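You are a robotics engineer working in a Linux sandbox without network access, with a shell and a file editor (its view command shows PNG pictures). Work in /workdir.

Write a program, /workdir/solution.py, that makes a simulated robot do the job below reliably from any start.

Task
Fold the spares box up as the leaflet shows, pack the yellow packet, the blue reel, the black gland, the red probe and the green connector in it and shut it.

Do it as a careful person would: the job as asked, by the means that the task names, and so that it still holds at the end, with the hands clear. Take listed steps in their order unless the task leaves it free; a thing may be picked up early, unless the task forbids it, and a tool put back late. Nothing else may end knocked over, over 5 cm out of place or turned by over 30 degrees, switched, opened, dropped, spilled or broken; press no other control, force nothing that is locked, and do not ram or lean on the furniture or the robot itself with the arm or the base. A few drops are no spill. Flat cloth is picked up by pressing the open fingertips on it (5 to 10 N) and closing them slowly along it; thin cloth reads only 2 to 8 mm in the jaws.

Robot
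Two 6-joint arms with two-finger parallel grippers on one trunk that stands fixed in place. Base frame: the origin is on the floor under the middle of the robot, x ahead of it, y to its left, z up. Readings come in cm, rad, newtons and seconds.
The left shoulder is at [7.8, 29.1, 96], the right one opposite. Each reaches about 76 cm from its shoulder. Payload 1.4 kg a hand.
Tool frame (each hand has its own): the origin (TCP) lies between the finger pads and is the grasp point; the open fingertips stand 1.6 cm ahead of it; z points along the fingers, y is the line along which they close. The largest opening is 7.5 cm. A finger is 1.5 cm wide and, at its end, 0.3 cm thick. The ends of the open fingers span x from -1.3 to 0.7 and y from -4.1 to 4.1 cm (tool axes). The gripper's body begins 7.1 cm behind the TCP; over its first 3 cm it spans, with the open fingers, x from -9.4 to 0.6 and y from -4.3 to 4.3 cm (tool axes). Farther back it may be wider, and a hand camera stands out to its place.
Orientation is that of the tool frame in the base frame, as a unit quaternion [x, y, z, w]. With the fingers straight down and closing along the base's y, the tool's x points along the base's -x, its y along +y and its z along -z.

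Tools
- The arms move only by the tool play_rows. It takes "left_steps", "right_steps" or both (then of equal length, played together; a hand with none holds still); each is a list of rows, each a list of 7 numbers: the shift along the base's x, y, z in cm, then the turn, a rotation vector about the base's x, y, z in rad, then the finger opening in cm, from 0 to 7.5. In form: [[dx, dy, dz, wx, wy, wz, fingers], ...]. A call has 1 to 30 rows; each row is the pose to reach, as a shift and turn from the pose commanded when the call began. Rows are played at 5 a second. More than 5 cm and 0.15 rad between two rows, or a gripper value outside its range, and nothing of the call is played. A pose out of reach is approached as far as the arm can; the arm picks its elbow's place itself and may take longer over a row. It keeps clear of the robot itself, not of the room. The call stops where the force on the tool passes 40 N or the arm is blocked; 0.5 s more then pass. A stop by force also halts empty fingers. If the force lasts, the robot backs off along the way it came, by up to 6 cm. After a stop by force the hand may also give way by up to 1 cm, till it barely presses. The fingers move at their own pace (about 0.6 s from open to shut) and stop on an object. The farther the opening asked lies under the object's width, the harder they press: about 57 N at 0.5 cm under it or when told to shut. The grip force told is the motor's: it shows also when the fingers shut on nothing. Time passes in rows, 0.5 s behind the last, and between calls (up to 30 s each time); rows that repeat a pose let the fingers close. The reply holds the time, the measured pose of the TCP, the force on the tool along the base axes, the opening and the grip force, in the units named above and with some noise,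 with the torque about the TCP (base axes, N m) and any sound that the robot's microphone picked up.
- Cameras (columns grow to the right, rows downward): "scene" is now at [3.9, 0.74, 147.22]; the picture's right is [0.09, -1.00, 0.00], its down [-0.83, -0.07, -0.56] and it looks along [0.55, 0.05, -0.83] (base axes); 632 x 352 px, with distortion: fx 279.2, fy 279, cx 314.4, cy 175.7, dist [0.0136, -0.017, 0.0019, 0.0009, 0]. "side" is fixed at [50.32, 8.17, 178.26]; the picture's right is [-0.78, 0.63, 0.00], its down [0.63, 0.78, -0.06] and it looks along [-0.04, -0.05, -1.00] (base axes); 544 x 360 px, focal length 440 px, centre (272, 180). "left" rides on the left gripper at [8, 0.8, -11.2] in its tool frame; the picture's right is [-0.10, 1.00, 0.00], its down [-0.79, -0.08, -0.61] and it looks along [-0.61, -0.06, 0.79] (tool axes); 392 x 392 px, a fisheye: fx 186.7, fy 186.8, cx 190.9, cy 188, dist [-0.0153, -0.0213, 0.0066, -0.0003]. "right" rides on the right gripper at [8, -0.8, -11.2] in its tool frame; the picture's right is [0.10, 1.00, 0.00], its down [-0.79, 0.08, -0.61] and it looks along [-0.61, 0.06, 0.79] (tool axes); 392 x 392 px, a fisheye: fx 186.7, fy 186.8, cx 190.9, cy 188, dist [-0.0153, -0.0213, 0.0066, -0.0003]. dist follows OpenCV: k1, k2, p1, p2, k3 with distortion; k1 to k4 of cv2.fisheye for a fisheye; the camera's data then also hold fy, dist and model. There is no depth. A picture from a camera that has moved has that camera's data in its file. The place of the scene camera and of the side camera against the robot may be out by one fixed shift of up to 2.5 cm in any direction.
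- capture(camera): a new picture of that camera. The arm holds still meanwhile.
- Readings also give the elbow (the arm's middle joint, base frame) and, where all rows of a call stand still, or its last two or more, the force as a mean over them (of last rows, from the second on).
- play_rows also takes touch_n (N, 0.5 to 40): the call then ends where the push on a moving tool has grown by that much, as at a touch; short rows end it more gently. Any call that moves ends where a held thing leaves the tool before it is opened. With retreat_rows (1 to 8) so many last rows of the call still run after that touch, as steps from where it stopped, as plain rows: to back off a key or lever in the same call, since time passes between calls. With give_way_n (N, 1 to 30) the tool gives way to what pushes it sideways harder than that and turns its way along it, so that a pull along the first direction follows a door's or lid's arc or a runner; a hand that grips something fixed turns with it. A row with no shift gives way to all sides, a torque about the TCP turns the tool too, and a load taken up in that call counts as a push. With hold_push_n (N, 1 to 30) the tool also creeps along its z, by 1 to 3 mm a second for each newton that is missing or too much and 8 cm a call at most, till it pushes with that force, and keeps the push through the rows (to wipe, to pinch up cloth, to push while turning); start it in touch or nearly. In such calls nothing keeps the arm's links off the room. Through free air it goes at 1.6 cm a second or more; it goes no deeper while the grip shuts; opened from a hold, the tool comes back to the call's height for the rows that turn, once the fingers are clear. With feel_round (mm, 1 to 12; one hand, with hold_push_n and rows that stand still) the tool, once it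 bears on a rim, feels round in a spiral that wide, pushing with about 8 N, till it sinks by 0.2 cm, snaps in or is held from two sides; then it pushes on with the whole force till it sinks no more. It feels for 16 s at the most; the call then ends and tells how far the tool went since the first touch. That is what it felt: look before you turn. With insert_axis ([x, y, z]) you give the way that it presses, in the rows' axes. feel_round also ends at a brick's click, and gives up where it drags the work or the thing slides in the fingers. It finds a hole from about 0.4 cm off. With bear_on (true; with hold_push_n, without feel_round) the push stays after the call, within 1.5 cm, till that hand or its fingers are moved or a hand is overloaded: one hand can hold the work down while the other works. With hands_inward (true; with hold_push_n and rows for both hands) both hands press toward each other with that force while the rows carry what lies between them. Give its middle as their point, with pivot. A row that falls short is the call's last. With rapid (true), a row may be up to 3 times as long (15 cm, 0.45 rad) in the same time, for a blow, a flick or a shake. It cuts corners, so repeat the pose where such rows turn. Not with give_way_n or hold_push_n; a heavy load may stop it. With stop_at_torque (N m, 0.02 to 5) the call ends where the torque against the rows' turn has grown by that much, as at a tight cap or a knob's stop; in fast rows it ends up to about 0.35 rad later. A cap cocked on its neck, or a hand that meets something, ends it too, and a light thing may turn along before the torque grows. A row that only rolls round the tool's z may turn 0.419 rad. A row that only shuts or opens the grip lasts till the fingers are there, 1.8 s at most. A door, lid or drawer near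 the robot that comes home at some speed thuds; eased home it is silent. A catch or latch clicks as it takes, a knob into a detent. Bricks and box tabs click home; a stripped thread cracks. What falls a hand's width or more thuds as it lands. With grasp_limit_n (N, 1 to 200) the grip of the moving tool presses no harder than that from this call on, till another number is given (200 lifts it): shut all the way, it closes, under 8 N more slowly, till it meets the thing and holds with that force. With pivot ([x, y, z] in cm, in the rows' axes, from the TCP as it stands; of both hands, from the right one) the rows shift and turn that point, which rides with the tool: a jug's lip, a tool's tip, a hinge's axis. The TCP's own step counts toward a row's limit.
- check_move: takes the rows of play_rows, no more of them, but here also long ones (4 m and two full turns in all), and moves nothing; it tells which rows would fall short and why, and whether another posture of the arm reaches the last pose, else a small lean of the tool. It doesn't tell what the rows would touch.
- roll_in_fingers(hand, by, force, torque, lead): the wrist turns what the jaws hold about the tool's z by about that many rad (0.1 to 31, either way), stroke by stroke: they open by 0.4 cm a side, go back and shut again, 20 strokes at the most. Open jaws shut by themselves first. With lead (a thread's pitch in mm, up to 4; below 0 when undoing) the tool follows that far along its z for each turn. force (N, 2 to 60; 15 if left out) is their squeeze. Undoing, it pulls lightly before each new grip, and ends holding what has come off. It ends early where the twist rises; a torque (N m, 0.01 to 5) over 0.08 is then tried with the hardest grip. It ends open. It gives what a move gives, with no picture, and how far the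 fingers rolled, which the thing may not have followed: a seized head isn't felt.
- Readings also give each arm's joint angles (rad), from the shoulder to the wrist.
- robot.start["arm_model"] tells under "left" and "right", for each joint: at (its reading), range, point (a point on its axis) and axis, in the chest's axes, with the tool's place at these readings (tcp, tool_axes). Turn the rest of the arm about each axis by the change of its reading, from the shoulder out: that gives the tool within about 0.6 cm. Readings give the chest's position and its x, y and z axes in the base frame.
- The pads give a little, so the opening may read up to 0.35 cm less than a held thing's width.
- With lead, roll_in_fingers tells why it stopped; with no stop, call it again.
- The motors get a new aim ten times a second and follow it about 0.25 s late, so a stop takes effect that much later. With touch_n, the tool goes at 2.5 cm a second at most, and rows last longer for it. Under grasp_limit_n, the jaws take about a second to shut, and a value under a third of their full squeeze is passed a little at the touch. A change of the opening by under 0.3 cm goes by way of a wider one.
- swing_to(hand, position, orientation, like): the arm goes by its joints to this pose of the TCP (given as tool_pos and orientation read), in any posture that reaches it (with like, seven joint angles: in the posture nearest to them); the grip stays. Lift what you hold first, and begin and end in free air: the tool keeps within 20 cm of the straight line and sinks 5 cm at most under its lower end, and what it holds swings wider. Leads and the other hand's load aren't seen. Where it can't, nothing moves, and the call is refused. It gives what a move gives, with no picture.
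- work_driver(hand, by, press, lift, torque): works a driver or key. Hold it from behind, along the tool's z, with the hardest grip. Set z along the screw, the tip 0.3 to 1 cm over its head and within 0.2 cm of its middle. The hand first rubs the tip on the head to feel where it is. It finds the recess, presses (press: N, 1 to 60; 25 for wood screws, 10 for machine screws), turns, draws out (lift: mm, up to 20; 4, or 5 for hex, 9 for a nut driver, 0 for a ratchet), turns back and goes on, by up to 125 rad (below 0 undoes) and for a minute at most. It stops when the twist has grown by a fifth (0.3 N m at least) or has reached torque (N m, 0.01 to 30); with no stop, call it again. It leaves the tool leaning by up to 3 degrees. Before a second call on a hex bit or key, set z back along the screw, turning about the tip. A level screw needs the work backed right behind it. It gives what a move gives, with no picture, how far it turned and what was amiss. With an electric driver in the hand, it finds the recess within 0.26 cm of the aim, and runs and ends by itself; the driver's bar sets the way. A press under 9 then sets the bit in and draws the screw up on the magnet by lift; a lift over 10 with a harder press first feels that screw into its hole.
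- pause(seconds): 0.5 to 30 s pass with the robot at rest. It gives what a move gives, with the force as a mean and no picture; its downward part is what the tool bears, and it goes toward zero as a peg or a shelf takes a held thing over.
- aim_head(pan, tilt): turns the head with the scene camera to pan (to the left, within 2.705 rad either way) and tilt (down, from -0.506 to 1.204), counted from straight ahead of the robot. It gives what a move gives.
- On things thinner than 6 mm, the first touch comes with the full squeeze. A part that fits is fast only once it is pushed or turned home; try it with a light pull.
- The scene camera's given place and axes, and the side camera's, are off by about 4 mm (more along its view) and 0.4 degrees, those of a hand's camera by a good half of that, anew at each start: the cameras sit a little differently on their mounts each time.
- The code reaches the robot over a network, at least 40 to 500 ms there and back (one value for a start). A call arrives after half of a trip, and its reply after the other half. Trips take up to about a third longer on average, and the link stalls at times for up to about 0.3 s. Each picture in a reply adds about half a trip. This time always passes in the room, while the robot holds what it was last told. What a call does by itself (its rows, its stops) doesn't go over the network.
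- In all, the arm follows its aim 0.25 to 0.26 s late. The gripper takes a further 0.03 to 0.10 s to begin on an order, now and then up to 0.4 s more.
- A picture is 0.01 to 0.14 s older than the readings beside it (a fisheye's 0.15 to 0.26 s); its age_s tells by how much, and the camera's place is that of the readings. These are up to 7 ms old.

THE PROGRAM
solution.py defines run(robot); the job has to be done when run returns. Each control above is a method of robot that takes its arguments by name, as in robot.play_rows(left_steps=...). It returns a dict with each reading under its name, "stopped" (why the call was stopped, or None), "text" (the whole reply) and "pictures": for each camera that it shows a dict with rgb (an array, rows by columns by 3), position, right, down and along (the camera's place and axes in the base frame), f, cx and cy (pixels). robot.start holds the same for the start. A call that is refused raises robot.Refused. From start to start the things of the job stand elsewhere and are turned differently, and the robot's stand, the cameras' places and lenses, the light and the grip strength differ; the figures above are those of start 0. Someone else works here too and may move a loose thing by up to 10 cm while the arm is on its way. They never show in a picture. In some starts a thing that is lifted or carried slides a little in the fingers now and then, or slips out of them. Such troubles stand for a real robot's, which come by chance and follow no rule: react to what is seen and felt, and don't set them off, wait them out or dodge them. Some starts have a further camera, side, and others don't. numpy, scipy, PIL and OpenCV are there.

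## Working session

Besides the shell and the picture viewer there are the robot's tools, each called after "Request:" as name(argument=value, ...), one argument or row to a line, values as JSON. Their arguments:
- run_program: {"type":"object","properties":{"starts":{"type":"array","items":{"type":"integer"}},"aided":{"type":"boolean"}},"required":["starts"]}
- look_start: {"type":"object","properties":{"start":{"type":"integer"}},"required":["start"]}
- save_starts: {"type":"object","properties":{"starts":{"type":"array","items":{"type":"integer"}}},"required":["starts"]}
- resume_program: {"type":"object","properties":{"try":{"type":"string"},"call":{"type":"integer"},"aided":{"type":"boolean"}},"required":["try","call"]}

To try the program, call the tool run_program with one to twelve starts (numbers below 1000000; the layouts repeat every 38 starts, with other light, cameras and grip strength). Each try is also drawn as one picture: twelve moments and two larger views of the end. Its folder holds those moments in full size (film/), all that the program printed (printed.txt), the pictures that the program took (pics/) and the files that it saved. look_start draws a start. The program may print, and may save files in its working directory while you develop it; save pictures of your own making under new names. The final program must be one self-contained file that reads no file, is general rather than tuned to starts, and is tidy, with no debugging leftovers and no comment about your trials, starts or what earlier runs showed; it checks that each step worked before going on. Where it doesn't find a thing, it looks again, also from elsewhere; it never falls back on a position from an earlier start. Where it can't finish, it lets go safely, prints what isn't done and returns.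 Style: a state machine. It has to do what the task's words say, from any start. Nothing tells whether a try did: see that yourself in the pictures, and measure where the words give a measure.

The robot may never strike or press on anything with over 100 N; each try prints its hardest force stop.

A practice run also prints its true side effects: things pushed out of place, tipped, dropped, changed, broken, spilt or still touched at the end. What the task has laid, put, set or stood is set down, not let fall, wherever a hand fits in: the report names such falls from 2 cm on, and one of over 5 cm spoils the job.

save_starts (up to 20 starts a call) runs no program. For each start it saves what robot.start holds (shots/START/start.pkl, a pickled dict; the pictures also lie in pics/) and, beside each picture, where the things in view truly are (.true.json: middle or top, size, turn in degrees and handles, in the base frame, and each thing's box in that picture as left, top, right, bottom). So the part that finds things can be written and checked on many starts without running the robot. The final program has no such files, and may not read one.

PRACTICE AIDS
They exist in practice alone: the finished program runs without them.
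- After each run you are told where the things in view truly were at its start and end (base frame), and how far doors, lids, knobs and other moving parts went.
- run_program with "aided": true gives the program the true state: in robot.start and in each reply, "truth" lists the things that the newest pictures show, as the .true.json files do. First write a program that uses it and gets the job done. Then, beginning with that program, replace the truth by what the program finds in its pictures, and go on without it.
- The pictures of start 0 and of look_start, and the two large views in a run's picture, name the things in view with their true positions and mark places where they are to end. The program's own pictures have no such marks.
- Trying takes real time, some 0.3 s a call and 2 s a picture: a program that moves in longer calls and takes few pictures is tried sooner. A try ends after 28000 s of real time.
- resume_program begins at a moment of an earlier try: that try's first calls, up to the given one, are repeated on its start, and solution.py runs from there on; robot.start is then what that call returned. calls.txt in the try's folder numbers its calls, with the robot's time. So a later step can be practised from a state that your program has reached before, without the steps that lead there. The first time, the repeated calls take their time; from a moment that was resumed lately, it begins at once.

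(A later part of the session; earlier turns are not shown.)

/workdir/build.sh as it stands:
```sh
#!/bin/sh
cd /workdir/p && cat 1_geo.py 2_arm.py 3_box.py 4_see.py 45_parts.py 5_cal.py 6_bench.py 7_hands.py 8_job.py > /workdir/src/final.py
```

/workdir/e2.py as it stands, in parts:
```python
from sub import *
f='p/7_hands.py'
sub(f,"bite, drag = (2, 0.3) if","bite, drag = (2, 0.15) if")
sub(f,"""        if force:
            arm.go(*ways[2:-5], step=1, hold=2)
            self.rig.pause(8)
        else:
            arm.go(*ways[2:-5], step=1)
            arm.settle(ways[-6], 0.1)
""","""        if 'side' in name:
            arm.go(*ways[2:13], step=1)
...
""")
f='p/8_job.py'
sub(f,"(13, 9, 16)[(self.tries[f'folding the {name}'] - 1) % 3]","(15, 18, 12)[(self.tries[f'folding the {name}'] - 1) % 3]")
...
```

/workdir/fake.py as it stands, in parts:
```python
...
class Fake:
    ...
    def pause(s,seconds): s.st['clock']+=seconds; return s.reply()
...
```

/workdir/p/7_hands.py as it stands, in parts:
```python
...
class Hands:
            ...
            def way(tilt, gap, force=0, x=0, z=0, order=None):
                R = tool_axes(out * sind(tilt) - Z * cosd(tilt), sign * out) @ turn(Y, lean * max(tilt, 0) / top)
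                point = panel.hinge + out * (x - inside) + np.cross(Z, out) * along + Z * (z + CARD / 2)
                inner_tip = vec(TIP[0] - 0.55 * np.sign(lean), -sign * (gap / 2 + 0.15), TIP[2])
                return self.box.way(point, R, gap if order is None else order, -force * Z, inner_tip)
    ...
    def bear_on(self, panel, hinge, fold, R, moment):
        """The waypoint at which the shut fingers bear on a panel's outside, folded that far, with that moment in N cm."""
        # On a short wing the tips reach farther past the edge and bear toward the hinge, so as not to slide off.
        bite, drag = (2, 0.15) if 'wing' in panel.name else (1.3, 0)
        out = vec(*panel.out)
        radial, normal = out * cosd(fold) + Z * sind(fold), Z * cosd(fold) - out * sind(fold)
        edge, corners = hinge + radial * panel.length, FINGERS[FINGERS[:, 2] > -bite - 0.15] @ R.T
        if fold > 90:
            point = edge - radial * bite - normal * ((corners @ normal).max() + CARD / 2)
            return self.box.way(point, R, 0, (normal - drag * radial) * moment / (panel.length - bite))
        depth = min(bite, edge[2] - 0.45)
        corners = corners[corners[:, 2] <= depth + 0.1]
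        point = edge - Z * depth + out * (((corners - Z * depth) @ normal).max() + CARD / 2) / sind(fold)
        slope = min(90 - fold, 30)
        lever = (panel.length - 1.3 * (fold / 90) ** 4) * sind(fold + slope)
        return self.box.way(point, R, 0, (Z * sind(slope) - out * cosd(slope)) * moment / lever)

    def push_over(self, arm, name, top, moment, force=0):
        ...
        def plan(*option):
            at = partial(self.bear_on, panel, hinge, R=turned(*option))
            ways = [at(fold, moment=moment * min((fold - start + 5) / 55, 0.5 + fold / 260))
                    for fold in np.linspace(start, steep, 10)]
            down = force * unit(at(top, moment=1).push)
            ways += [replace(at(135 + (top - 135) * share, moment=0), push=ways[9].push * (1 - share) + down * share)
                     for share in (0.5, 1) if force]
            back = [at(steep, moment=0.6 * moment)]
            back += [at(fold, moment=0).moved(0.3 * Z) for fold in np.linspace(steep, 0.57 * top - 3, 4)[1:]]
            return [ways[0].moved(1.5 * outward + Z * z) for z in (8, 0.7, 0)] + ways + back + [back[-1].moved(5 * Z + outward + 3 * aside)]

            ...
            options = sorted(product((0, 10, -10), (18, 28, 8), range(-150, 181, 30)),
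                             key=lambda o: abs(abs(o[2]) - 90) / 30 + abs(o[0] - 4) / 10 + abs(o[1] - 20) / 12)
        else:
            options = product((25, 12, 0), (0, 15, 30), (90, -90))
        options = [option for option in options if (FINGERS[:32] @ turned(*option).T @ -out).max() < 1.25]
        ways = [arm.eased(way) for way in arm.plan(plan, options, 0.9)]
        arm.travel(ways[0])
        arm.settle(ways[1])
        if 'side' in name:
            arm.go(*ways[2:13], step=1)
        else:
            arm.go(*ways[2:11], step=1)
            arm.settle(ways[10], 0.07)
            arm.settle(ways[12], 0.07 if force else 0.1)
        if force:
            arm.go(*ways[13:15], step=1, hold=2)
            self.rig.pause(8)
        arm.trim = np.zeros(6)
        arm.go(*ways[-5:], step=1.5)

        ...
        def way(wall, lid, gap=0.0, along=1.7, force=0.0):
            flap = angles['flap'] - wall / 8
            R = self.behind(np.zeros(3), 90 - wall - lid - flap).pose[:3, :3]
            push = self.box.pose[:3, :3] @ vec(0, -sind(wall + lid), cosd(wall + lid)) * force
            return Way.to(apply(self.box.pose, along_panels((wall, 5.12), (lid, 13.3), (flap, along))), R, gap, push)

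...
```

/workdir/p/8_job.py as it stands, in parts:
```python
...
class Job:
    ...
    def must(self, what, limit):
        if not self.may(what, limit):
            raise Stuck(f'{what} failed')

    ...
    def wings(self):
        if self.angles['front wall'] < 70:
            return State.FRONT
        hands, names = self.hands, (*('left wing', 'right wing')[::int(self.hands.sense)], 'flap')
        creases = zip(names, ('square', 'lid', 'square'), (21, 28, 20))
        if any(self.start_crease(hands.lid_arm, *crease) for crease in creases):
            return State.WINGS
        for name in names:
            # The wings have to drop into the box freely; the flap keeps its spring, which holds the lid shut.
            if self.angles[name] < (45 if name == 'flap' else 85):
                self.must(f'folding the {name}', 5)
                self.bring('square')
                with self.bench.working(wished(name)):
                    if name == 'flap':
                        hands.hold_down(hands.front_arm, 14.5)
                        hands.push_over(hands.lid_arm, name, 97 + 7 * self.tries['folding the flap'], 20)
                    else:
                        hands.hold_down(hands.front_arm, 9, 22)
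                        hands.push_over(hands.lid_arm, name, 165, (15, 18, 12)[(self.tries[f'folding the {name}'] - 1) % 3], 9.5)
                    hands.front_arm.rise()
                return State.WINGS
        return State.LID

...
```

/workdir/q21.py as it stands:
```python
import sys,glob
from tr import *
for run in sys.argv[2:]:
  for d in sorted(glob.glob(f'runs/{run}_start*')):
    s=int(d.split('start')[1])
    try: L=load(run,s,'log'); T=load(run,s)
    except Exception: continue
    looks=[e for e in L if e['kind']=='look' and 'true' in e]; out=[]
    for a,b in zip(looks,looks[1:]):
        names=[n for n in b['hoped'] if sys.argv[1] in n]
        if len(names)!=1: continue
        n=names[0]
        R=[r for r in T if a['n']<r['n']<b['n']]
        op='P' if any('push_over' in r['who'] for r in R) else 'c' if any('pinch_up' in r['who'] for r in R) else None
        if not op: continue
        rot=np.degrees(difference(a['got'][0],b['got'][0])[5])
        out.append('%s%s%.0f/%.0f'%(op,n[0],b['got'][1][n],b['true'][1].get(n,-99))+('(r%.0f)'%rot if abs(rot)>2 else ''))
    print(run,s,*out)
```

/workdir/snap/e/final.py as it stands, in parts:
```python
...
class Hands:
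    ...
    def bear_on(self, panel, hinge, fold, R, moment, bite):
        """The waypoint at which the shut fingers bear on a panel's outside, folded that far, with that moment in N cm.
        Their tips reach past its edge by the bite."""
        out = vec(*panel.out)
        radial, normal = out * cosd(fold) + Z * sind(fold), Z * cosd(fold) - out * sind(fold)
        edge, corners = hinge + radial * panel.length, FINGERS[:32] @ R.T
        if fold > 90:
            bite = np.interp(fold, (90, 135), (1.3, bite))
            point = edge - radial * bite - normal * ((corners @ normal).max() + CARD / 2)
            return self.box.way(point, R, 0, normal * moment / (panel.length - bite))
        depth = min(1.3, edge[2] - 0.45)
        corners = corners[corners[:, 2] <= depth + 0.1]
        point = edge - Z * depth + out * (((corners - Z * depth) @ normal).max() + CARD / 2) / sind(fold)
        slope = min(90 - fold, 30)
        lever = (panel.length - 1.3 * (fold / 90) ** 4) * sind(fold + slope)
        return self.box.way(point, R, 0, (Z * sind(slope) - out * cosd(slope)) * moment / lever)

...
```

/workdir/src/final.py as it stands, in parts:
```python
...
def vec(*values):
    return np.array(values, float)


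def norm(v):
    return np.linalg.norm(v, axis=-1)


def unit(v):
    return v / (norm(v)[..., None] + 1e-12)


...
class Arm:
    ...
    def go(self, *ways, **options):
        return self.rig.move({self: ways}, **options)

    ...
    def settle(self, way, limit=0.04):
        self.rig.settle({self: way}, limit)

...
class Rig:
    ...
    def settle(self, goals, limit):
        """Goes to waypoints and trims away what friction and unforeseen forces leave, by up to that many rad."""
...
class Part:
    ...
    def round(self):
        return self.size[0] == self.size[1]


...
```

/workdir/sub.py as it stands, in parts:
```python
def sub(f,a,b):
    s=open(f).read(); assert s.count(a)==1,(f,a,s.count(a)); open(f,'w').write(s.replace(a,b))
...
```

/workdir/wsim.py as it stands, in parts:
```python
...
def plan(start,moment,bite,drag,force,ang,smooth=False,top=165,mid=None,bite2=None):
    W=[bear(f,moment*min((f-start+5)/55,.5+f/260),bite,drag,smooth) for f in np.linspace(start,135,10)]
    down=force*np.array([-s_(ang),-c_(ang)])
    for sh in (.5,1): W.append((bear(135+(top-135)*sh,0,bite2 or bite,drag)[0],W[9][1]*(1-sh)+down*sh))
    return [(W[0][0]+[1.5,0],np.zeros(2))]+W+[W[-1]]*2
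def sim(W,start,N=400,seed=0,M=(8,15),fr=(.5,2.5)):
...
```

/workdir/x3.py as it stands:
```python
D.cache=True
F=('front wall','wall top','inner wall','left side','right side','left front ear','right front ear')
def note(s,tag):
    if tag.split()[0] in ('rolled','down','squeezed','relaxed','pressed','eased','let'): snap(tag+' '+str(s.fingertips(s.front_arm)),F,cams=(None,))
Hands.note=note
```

```bash
cd /workdir; cat > w2.py <<'E'
from wsim import *
def rep2(**kw):
    out=[]
    for st,M,fr in ((25,(6,10),(.3,1.5)),(30,(8,15),(.5,2.5)),(75,(11,17),(1.5,3.5))):
        b,o,p=sim(plan(st,**kw),st,M=M,fr=fr,N=300); out.append('ok %.2f over %.2f down %.2f x5%% %.1f'%((b>160).mean(),(o&(b<=160)).mean(),((b<=160)&~o).mean(),np.percentile(p[0],3)))
    print(list(kw.values()),' | '.join(out),flush=True)
rep2(moment=16,bite=1.3,bite2=1.7,drag=0,force=9.5,ang=15)
for bite,m,ang,fo,sm in ((2,15,38,12,1),(2,15,45,12,1),(2,18,38,12,1),(1.7,15,38,12,1),(1.7,17,35,12,1),(1.7,17,35,12,0),(1.7,15,32,11,0),(2,15,35,12,0),(1.5,16,32,11,0)):
    rep2(moment=m,bite=bite,drag=0,force=fo,ang=ang,smooth=sm)
E
python3 w2.py
```

```text
[16, 1.3, 1.7, 0, 9.5, 15] ok 0.97 over 0.00 down 0.03 x5% -3.3 | ok 0.91 over 0.00 down 0.09 x5% -3.2 | ok 0.60 over 0.00 down 0.40 x5% -2.9
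[15, 2, 0, 12, 38, 1] ok 1.00 over 0.00 down 0.00 x5% -3.7 | ok 0.99 over 0.00 down 0.01 x5% -3.4 | ok 0.70 over 0.00 down 0.30 x5% -3.0
[15, 2, 0, 12, 45, 1] ok 1.00 over 0.00 down 0.00 x5% -5.5 | ok 0.99 over 0.00 down 0.01 x5% -4.4 | ok 0.70 over 0.00 down 0.30 x5% -3.6
[18, 2, 0, 12, 38, 1] ok 1.00 over 0.00 down 0.00 x5% -3.8 | ok 0.99 over 0.00 down 0.01 x5% -3.4 | ok 0.74 over 0.00 down 0.26 x5% -3.1
[15, 1.7, 0, 12, 38, 1] ok 1.00 over 0.00 down 0.00 x5% -4.9 | ok 1.00 over 0.00 down 0.00 x5% -3.8 | ok 0.87 over 0.00 down 0.13 x5% -3.5
[17, 1.7, 0, 12, 35, 1] ok 1.00 over 0.00 down 0.00 x5% -3.8 | ok 1.00 over 0.00 down 0.00 x5% -3.5 | ok 0.88 over 0.00 down 0.12 x5% -3.3
[17, 1.7, 0, 12, 35, 0] ok 1.00 over 0.00 down 0.00 x5% -3.8 | ok 1.00 over 0.00 down 0.00 x5% -3.6 | ok 0.89 over 0.00 down 0.11 x5% -3.3
[15, 1.7, 0, 11, 32, 0] ok 1.00 over 0.00 down 0.00 x5% -3.3 | ok 0.99 over 0.00 down 0.01 x5% -3.2 | ok 0.74 over 0.00 down 0.26 x5% -2.8
[15, 2, 0, 12, 35, 0] ok 1.00 over 0.00 down 0.00 x5% -3.4 | ok 0.99 over 0.00 down 0.01 x5% -3.1 | ok 0.72 over 0.00 down 0.28 x5% -2.7
[16, 1.5, 0, 11, 32, 0] ok 0.99 over 0.00 down 0.01 x5% -3.7 | ok 0.98 over 0.00 down 0.02 x5% -3.4 | ok 0.85 over 0.00 down 0.15 x5% -3.2
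```

```bash
cd /workdir; python3 q21.py flap 063 064 066 | cut -c1-150
```

```text
063 12
063 13 cf2/3 cf21/24 Pf64/65
063 15 cf18/19 cf30/34 Pf66/64
063 18 cf19/23 cf35/37 Pf60/64
063 19 cf18/22 cf37/38 Pf60/65
063 22 cf21/22 Pf62/64
063 3 cf1/1 cf21/22 Pf66/66
063 34 cf9/11 cf25/27 Pf64/66
063 36 cf19/18 cf33/34
063 5 cf-0/0 cf2/3 cf21/22 cf37/37 Pf72/72
063 7 cf1/1 cf19/22 cf36/38 Pf68/67
063 9 cf2/1 cf22/22 Pf66/65
064 10 cf22/22 Pf62/64
064 11 cf22/23 Pf60/63
064 12 cf22/21
064 16
064 17 cf13/15 cf28/31 Pf64/65
064 18 cf-0/1 cf-1/0 cf1/2 cf15/18 Pf60/65
064 23 cf22/22 Pf62/64
064 24 cf19/21 cf32/35 Pf58/64
064 25 cf20/22 Pf64/64
064 26 cf19/21 cf36/37 Pf64/64
064 36 cf20/20 cf35/36
064 6
066 27
066 29
066 30
066 31 cf4/5 cf25/26 Pf60/62
066 32
066 35 cf11/12 cf31/31 Pf60/60
066 37 cf22/24 Pf54/60
066 39
066 44 cf22/23 Pf60/62
066 50 cf19/18 cf36/34
066 58 cf16/17 cf31/33 Pf60/64
066 74 cf3/1 cf25/25 Pf60/59
```

```bash
cd /workdir; cat > rsim.py <<'E'
import numpy as np
s_=lambda a:np.sin(np.radians(a)); c_=lambda a:np.cos(np.radians(a))
def arc(lst): return [(-7.15-r*c_(f),.14+r*s_(f),35,g,1.5*s_(f),-1.5*c_(f)) for f,r,g in lst]
TAIL=[(-3.45,5.4,33,4.5,3.5,6),(-3.45,4.5,26,4.3,3,7),(-3.55,3.55,17,3.95,1.5,7)]
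OLD=arc(((45,8.2,0),(60,8,1.5),(75,8,2.5),(90,8,3.5)))+[(-5.5,7.8,35,4.4,2,.5),(-4.6,7.2,35,4.9,2.5,2.5),(-3.5,6.4,35,4.8,3.5,4.5)]+TAIL
def sim(W,N=300,fr=(.5,2.5),seed=0):
    r=np.random.default_rng(seed); U=lambda a,b:r.uniform(a,b,N)
    k=U(.2,.36); k2=k*U(.8,1.1); mu=U(.55,.8); K=np.array([U(2,3.2),U(3.5,5)]); band=np.array([U(*fr),U(*fr)]); bias=band*r.uniform(-1,1,(2,N)); off=r.normal(0,.12,(2,N))
    a=np.full(N,30.); b=U(10,18); pa=a.copy(); pb=b/.57+12; H=np.array([[-7.15],[.14]]); kc=100
    p=np.array(W[0][:2])[:,None]+off+np.zeros((2,N)); ft=np.zeros((2,N)); log=[]; top=np.zeros(N); lost=np.zeros(N,bool)
    cr=lambda u,v:u[0]*v[1]-u[1]*v[0]
    for A,B in zip(W,W[1:]):
        A,B=np.array(A,float),np.array(B,float); n=int(300+500*np.linalg.norm((B-A)[:2]))
        for i in range(n):
            w=A+(B-A)*i/n; g=w[:2,None]+off; ff=np.array([[w[4]],[-w[5]]])
            d1=np.array([-c_(a),s_(a)]); n1=np.array([s_(a),c_(a)]); J=H+5.35*d1; d2=np.array([-c_(a+b),s_(a+b)]); n2=np.array([s_(a+b),c_(a+b)])
            q=p-(w[3]+.3)*np.array([[c_(w[2])],[s_(w[2])]])
            r2=((p-J)*d2).sum(0); pen2=((p-J)*n2).sum(0)+.3; r1=((q-H)*d1).sum(0); pen1=((q-H)*n1).sum(0)+.3
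            N2=kc*np.where((pen2>0)&(r2<5.3),pen2,0); N1=kc*np.where((pen1>0)&(r1<5.4)&(pen1<.5),pen1,0)
            lost|=(r2>5.3)|((pen1>.5)&(r1<5.4))
            ft=np.array([np.clip(ft[0],-mu*N1,mu*N1),np.clip(ft[1],-mu*N2,mu*N2)])
            F1=n1*N1+d1*ft[0]; F2=n2*N2+d2*ft[1]
            stop=np.maximum(0,a-92)*5
            Mb=-cr(p-J,F2)-k2*(b-.57*(pb-12)); Ma=-cr(p-H,F2)-cr(q-H,F1)-k*(a-.57*(pa-12))-stop
            da=Ma*.004; db=Mb*.02
            f=K*(g-p)+ff+bias-F1-F2; dp=np.sign(f)*np.maximum(0,abs(f)-band)*.003
            vel=lambda x,o,d:np.radians(d)*np.array([(x-o)[1],-(x-o)[0]])
            ft=ft+kc*np.array([((dp-vel(q,H,da))*d1).sum(0),((dp-vel(p,H,da)-vel(p,J,db))*d2).sum(0)])
            p=p+dp; a=a+da; b=b+db; pa=np.maximum(pa,a); pb=np.maximum(pb,b); top=np.maximum(top,stop)
        log.append('a%.0f/%.0f b%.0f r%.1f st%.0f/%.0f'%(np.percentile(a,5),np.median(a),np.median(b),np.median(r2),np.median(stop),np.percentile(stop,95)))
    print('\n'.join('   '+str(tuple(np.round(w,1).tolist()))+' '+l for w,l in list(zip(W[1:],log))[2:])); print(' lost',lost.mean(),'top',np.percentile(top,(50,95)).round(0))
if __name__=='__main__':
    sim(OLD)
    sim(arc(((45,8.6,0),(60,8.6,1.5),(75,8.7,2.5),(90,8.7,3.5)))+[(-5.4,8.4,35,5,1.7,.7),(-4.3,7.6,35,5.4,2,2.5),(-3.5,6.4,35,4.8,2.8,4.5)]+TAIL)
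E
time python3 rsim.py
```

```text
   (-7.2, 8.1, 35.0, 3.5, 1.5, -0.0) a64/72 b38 r3.0 st0/0
   (-5.5, 7.8, 35.0, 4.4, 2.0, 0.5) a75/85 b39 r3.0 st0/0
   (-4.6, 7.2, 35.0, 4.9, 2.5, 2.5) a80/93 b49 r3.0 st3/9
   (-3.5, 6.4, 35.0, 4.8, 3.5, 4.5) a89/94 b72 r3.1 st12/19
   (-3.4, 5.4, 33.0, 4.5, 3.5, 6.0) a93/94 b89 r3.3 st12/19
   (-3.4, 4.5, 26.0, 4.3, 3.0, 7.0) a93/94 b106 r3.6 st10/17
   (-3.6, 3.6, 17.0, 4.0, 1.5, 7.0) a92/94 b118 r3.9 st8/15
 lost 0.0 top [14. 20.]
   (-7.2, 8.8, 35.0, 3.5, 1.5, -0.0) a64/73 b36 r3.5 st0/0
   (-5.4, 8.4, 35.0, 5.0, 1.7, 0.7) a74/85 b37 r3.5 st0/0
   (-4.3, 7.6, 35.0, 5.4, 2.0, 2.5) a78/91 b49 r3.5 st0/6
   (-3.5, 6.4, 35.0, 4.8, 2.8, 4.5) a82/93 b75 r3.5 st6/12
   (-3.4, 5.4, 33.0, 4.5, 3.5, 6.0) a87/94 b91 r3.5 st10/15
   (-3.4, 4.5, 26.0, 4.3, 3.0, 7.0) a90/94 b107 r3.7 st9/15
   (-3.6, 3.6, 17.0, 4.0, 1.5, 7.0) a92/94 b118 r4.0 st8/14
 lost 0.0 top [12. 17.]
real	0m10.499s
user	0m10.456s
sys	0m0.045s
```

```bash
cd /workdir; for s in d e; do echo == $s; awk '/def roll_front/,/def (straddle_front|lock_front)/' snap/$s/final.py | sed -n 8,24p | cut -c1-170; done
```

```text
== d
            ways = [way(-12, 7.2, 42, 5.5), way(-7, 7.5, 42, 5.5, 1.5 * Y), way(-3.6, 7.3, 40, 5.4, 3.5 * Y)]
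        else:
            arm.travel(way(-20, 6, 35))
            arm.go(way(-19.5, 0.7, 35), step=1.5, hold=1)
            ways = [way(-16.5, 0.7, 35)]
            ways += [way(-7.15 - reach * cosd(fold), 0.14 + reach * sind(fold), 35, gap, vec(0, sind(fold), cosd(fold)) * 1.5)
                     for fold, reach, gap in ((15, 8.8, 0), (30, 8.5, 0), (45, 8.2, 0), (60, 8, 1.5), (75, 8, 2.5), (90, 8, 3.5))]
            ways += [way(-5.5, 7.8, 35, 4.6, (0, 2, -0.5)), way(-4.6, 7.2, 35, 5.4, (0, 2, -2.5))]
        ways += [way(y, z, tilt, gap - 0.25 * again, (0, inward + again, -down)) for y, z, tilt, gap, inward, down in
                 ((-3.5, 6.4, 35, 5.15, 2, 4.5), (-3.45, 5.4, 33, 5, 2, 6), (-3.45, 4.5, 26, 4.6, 1.5, 7),
                  (-3.55, 3.55, 17, 4.05, 1, 7))]
        arm.follow(*ways, step=1.2, ramp=True, hold=1, grasp_limit_n=200)
        self.note('rolled')
        for inward, down in ((0, 8), (-3, 12), (3, 12), (-5, 16), (4, 16), (-5, 17.5), (4, 17.5)):
            arm.follow(way(-3.6, 2.4, 8, 3.75, (0, inward, -down)), step=1, hold=1)
            if self.fingertips(arm)[2] < 2.8:
                break
== e
            ways = [way(-12, 6.3, 42, 5), way(-7.5, 6.3, 42, 5, (0, 1, -1)), way(-3.7, 6.2, 39, 4.8, (0, 3.5, -3))]
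        else:
            arm.travel(way(-20, 6, 35))
            arm.go(way(-19.5, 0.7, 35), step=1.5, hold=1)
            ways = [way(-16.5, 0.7, 35)]
            ways += [way(-7.15 - reach * cosd(fold), 0.14 + reach * sind(fold), 35, gap, vec(0, sind(fold), cosd(fold)) * 1.5)
                     for fold, reach, gap in ((15, 8.8, 0), (30, 8.5, 0), (45, 8.2, 0), (60, 8, 1.5), (75, 8, 2.5), (90, 8, 3.5))]
            ways += [way(-5.5, 7.8, 35, 4.4, (0, 2, -0.5)), way(-4.6, 7.2, 35, 4.9, (0, 2.5, -2.5)),
                     way(-3.5, 6.4, 35, 4.8, (0, 3.5, -4.5))]
        ways += [way(y, z, tilt, gap, (0, inward, -down)) for y, z, tilt, gap, inward, down in
                 ((-3.45, 5.4, 33, 4.5, 3.5, 6), (-3.45, 4.5, 26, 4.3, 3, 7), (-3.55, 3.55, 17, 3.95, 1.5, 7))]
        arm.follow(*ways, step=1.2, ramp=True, hold=1, grasp_limit_n=200)
        self.note('rolled')
        for inward, down in ((0, 8), (3, 12), (-3, 12), (4, 16), (-5, 16), (4, 17.5), (-5, 17.5)):
            if self.fingertips(arm)[2] < 2:
                break
            self.work_front(way(-3.6, 2.4, 8, 3.75, (0, inward, -down)), step=1, hold=1)
```

```bash
cd /workdir; python3 - <<'E'
from sub import *
f='p/7_hands.py'
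sub(f,"""((15, 8.8, 0), (30, 8.5, 0), (45, 8.2, 0), (60, 8, 1.5), (75, 8, 2.5), (90, 8, 3.5))]
            ways += [way(-5.5, 7.8, 35, 4.4, (0, 2, -0.5)), way(-4.6, 7.2, 35, 4.9, (0, 2.5, -2.5)),
                     way(-3.5, 6.4, 35, 4.8, (0, 3.5, -4.5))]""","""((15, 8.8, 0), (30, 8.6, 0), (45, 8.5, 0), (60, 8.5, 1.5), (75, 8.6, 2.5), (90, 8.6, 3.5))]
            ways += [way(-5.4, 8.3, 35, 4.9, (0, 1.8, -0.7)), way(-4.3, 7.5, 35, 5.3, (0, 2.2, -2.5)),
                     way(-3.5, 6.4, 35, 4.85, (0, 2.8, -4.5))]""")
sub(f,"((-3.45, 5.4, 33, 4.5, 3.5, 6),","((-3.45, 5.4, 33, 4.5, 3.2, 6),")
sub(f,"""        # On a short wing the tips reach farther past the edge and bear toward the hinge, so as not to slide off.
        bite, drag = (2, 0.15) if 'wing' in panel.name else (1.3, 0)
        out = vec(*panel.out)
""","""        out, bite = vec(*panel.out), 1.7 if 'wing' in panel.name else 1.3     # how far the tips reach past its edge
""")
sub(f,"(normal - drag * radial) * moment","normal * moment")
sub(f,"down = force * unit(at(top, moment=1).push)","down = force * unit(at(145 if 'wing' in name else top, moment=1).push)")
sub(f,"""        if 'side' in name:
            arm.go(*ways[2:13], step=1)
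        else:
            arm.go(*ways[2:11], step=1)
            arm.settle(ways[10], 0.07)
            arm.settle(ways[12], 0.07 if force else 0.1)
        if force:
            arm.go(*ways[13:15], step=1, hold=2)
            self.rig.pause(8)
""","""        arm.go(*ways[2:-5], step=1, hold=2)
        if force:
            self.rig.pause(8)
        else:
            arm.settle(ways[-6], 0.1)
""")
f='p/8_job.py'
sub(f,"(15, 18, 12)[(self.tries[f'folding the {name}'] - 1) % 3], 9.5)","(16, 18, 13)[(self.tries[f'folding the {name}'] - 1) % 3], 12)")
sub(f,"self.must(f'folding the {name}', 5)","self.must(f'folding the {name}', 8)")
E
./build.sh; cat mk.sh fk.sh; ./fk.sh 31 2>&1 | tail -8
```

```text
#!/bin/sh
# mk.sh NAME [extra.py]: snapshot the sources and write a dev solution.py
cd /workdir && ./build.sh && mkdir -p snap/$1 && cp src/final.py snap/$1/ && sed "s#/workdir/src#/workdir/snap/$1#" src/devjob.py > snap/$1/devjob.py
{ echo "import sys; sys.path.insert(0,'/workdir/snap/$1')"; echo "from devjob import *"; [ -n "$2" ] && cat $2; echo "def run(robot): main(robot)"; } > solution.py
#!/bin/sh
python3 fake.py "$@" 2>&1 | grep -v 'rise leave\|^pinch_up\|^fold_ear' | grep '===\|margin\|drag\|draw_\|END\|Stopped\|Error\|<.* -[0-9.]*>\|<.* 0\.[0-8]>' | cut -c1-100 | awk '{printf "%s%s", (/===/?"\n":" | "), $0}' | tr -s ' '

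=== start 31 | drag | drag | margin right -0.2 <genexpr> start_crease pinch_up | margin right 0.2 <genexpr> start_crease pinch_up | Stopped because shutting the lid failed. Not done: shutting the box. | END SHUT 1380 s cpu 32
```

```bash
cd /workdir; ./mk.sh h x3.py
```

```text
(no output)
```

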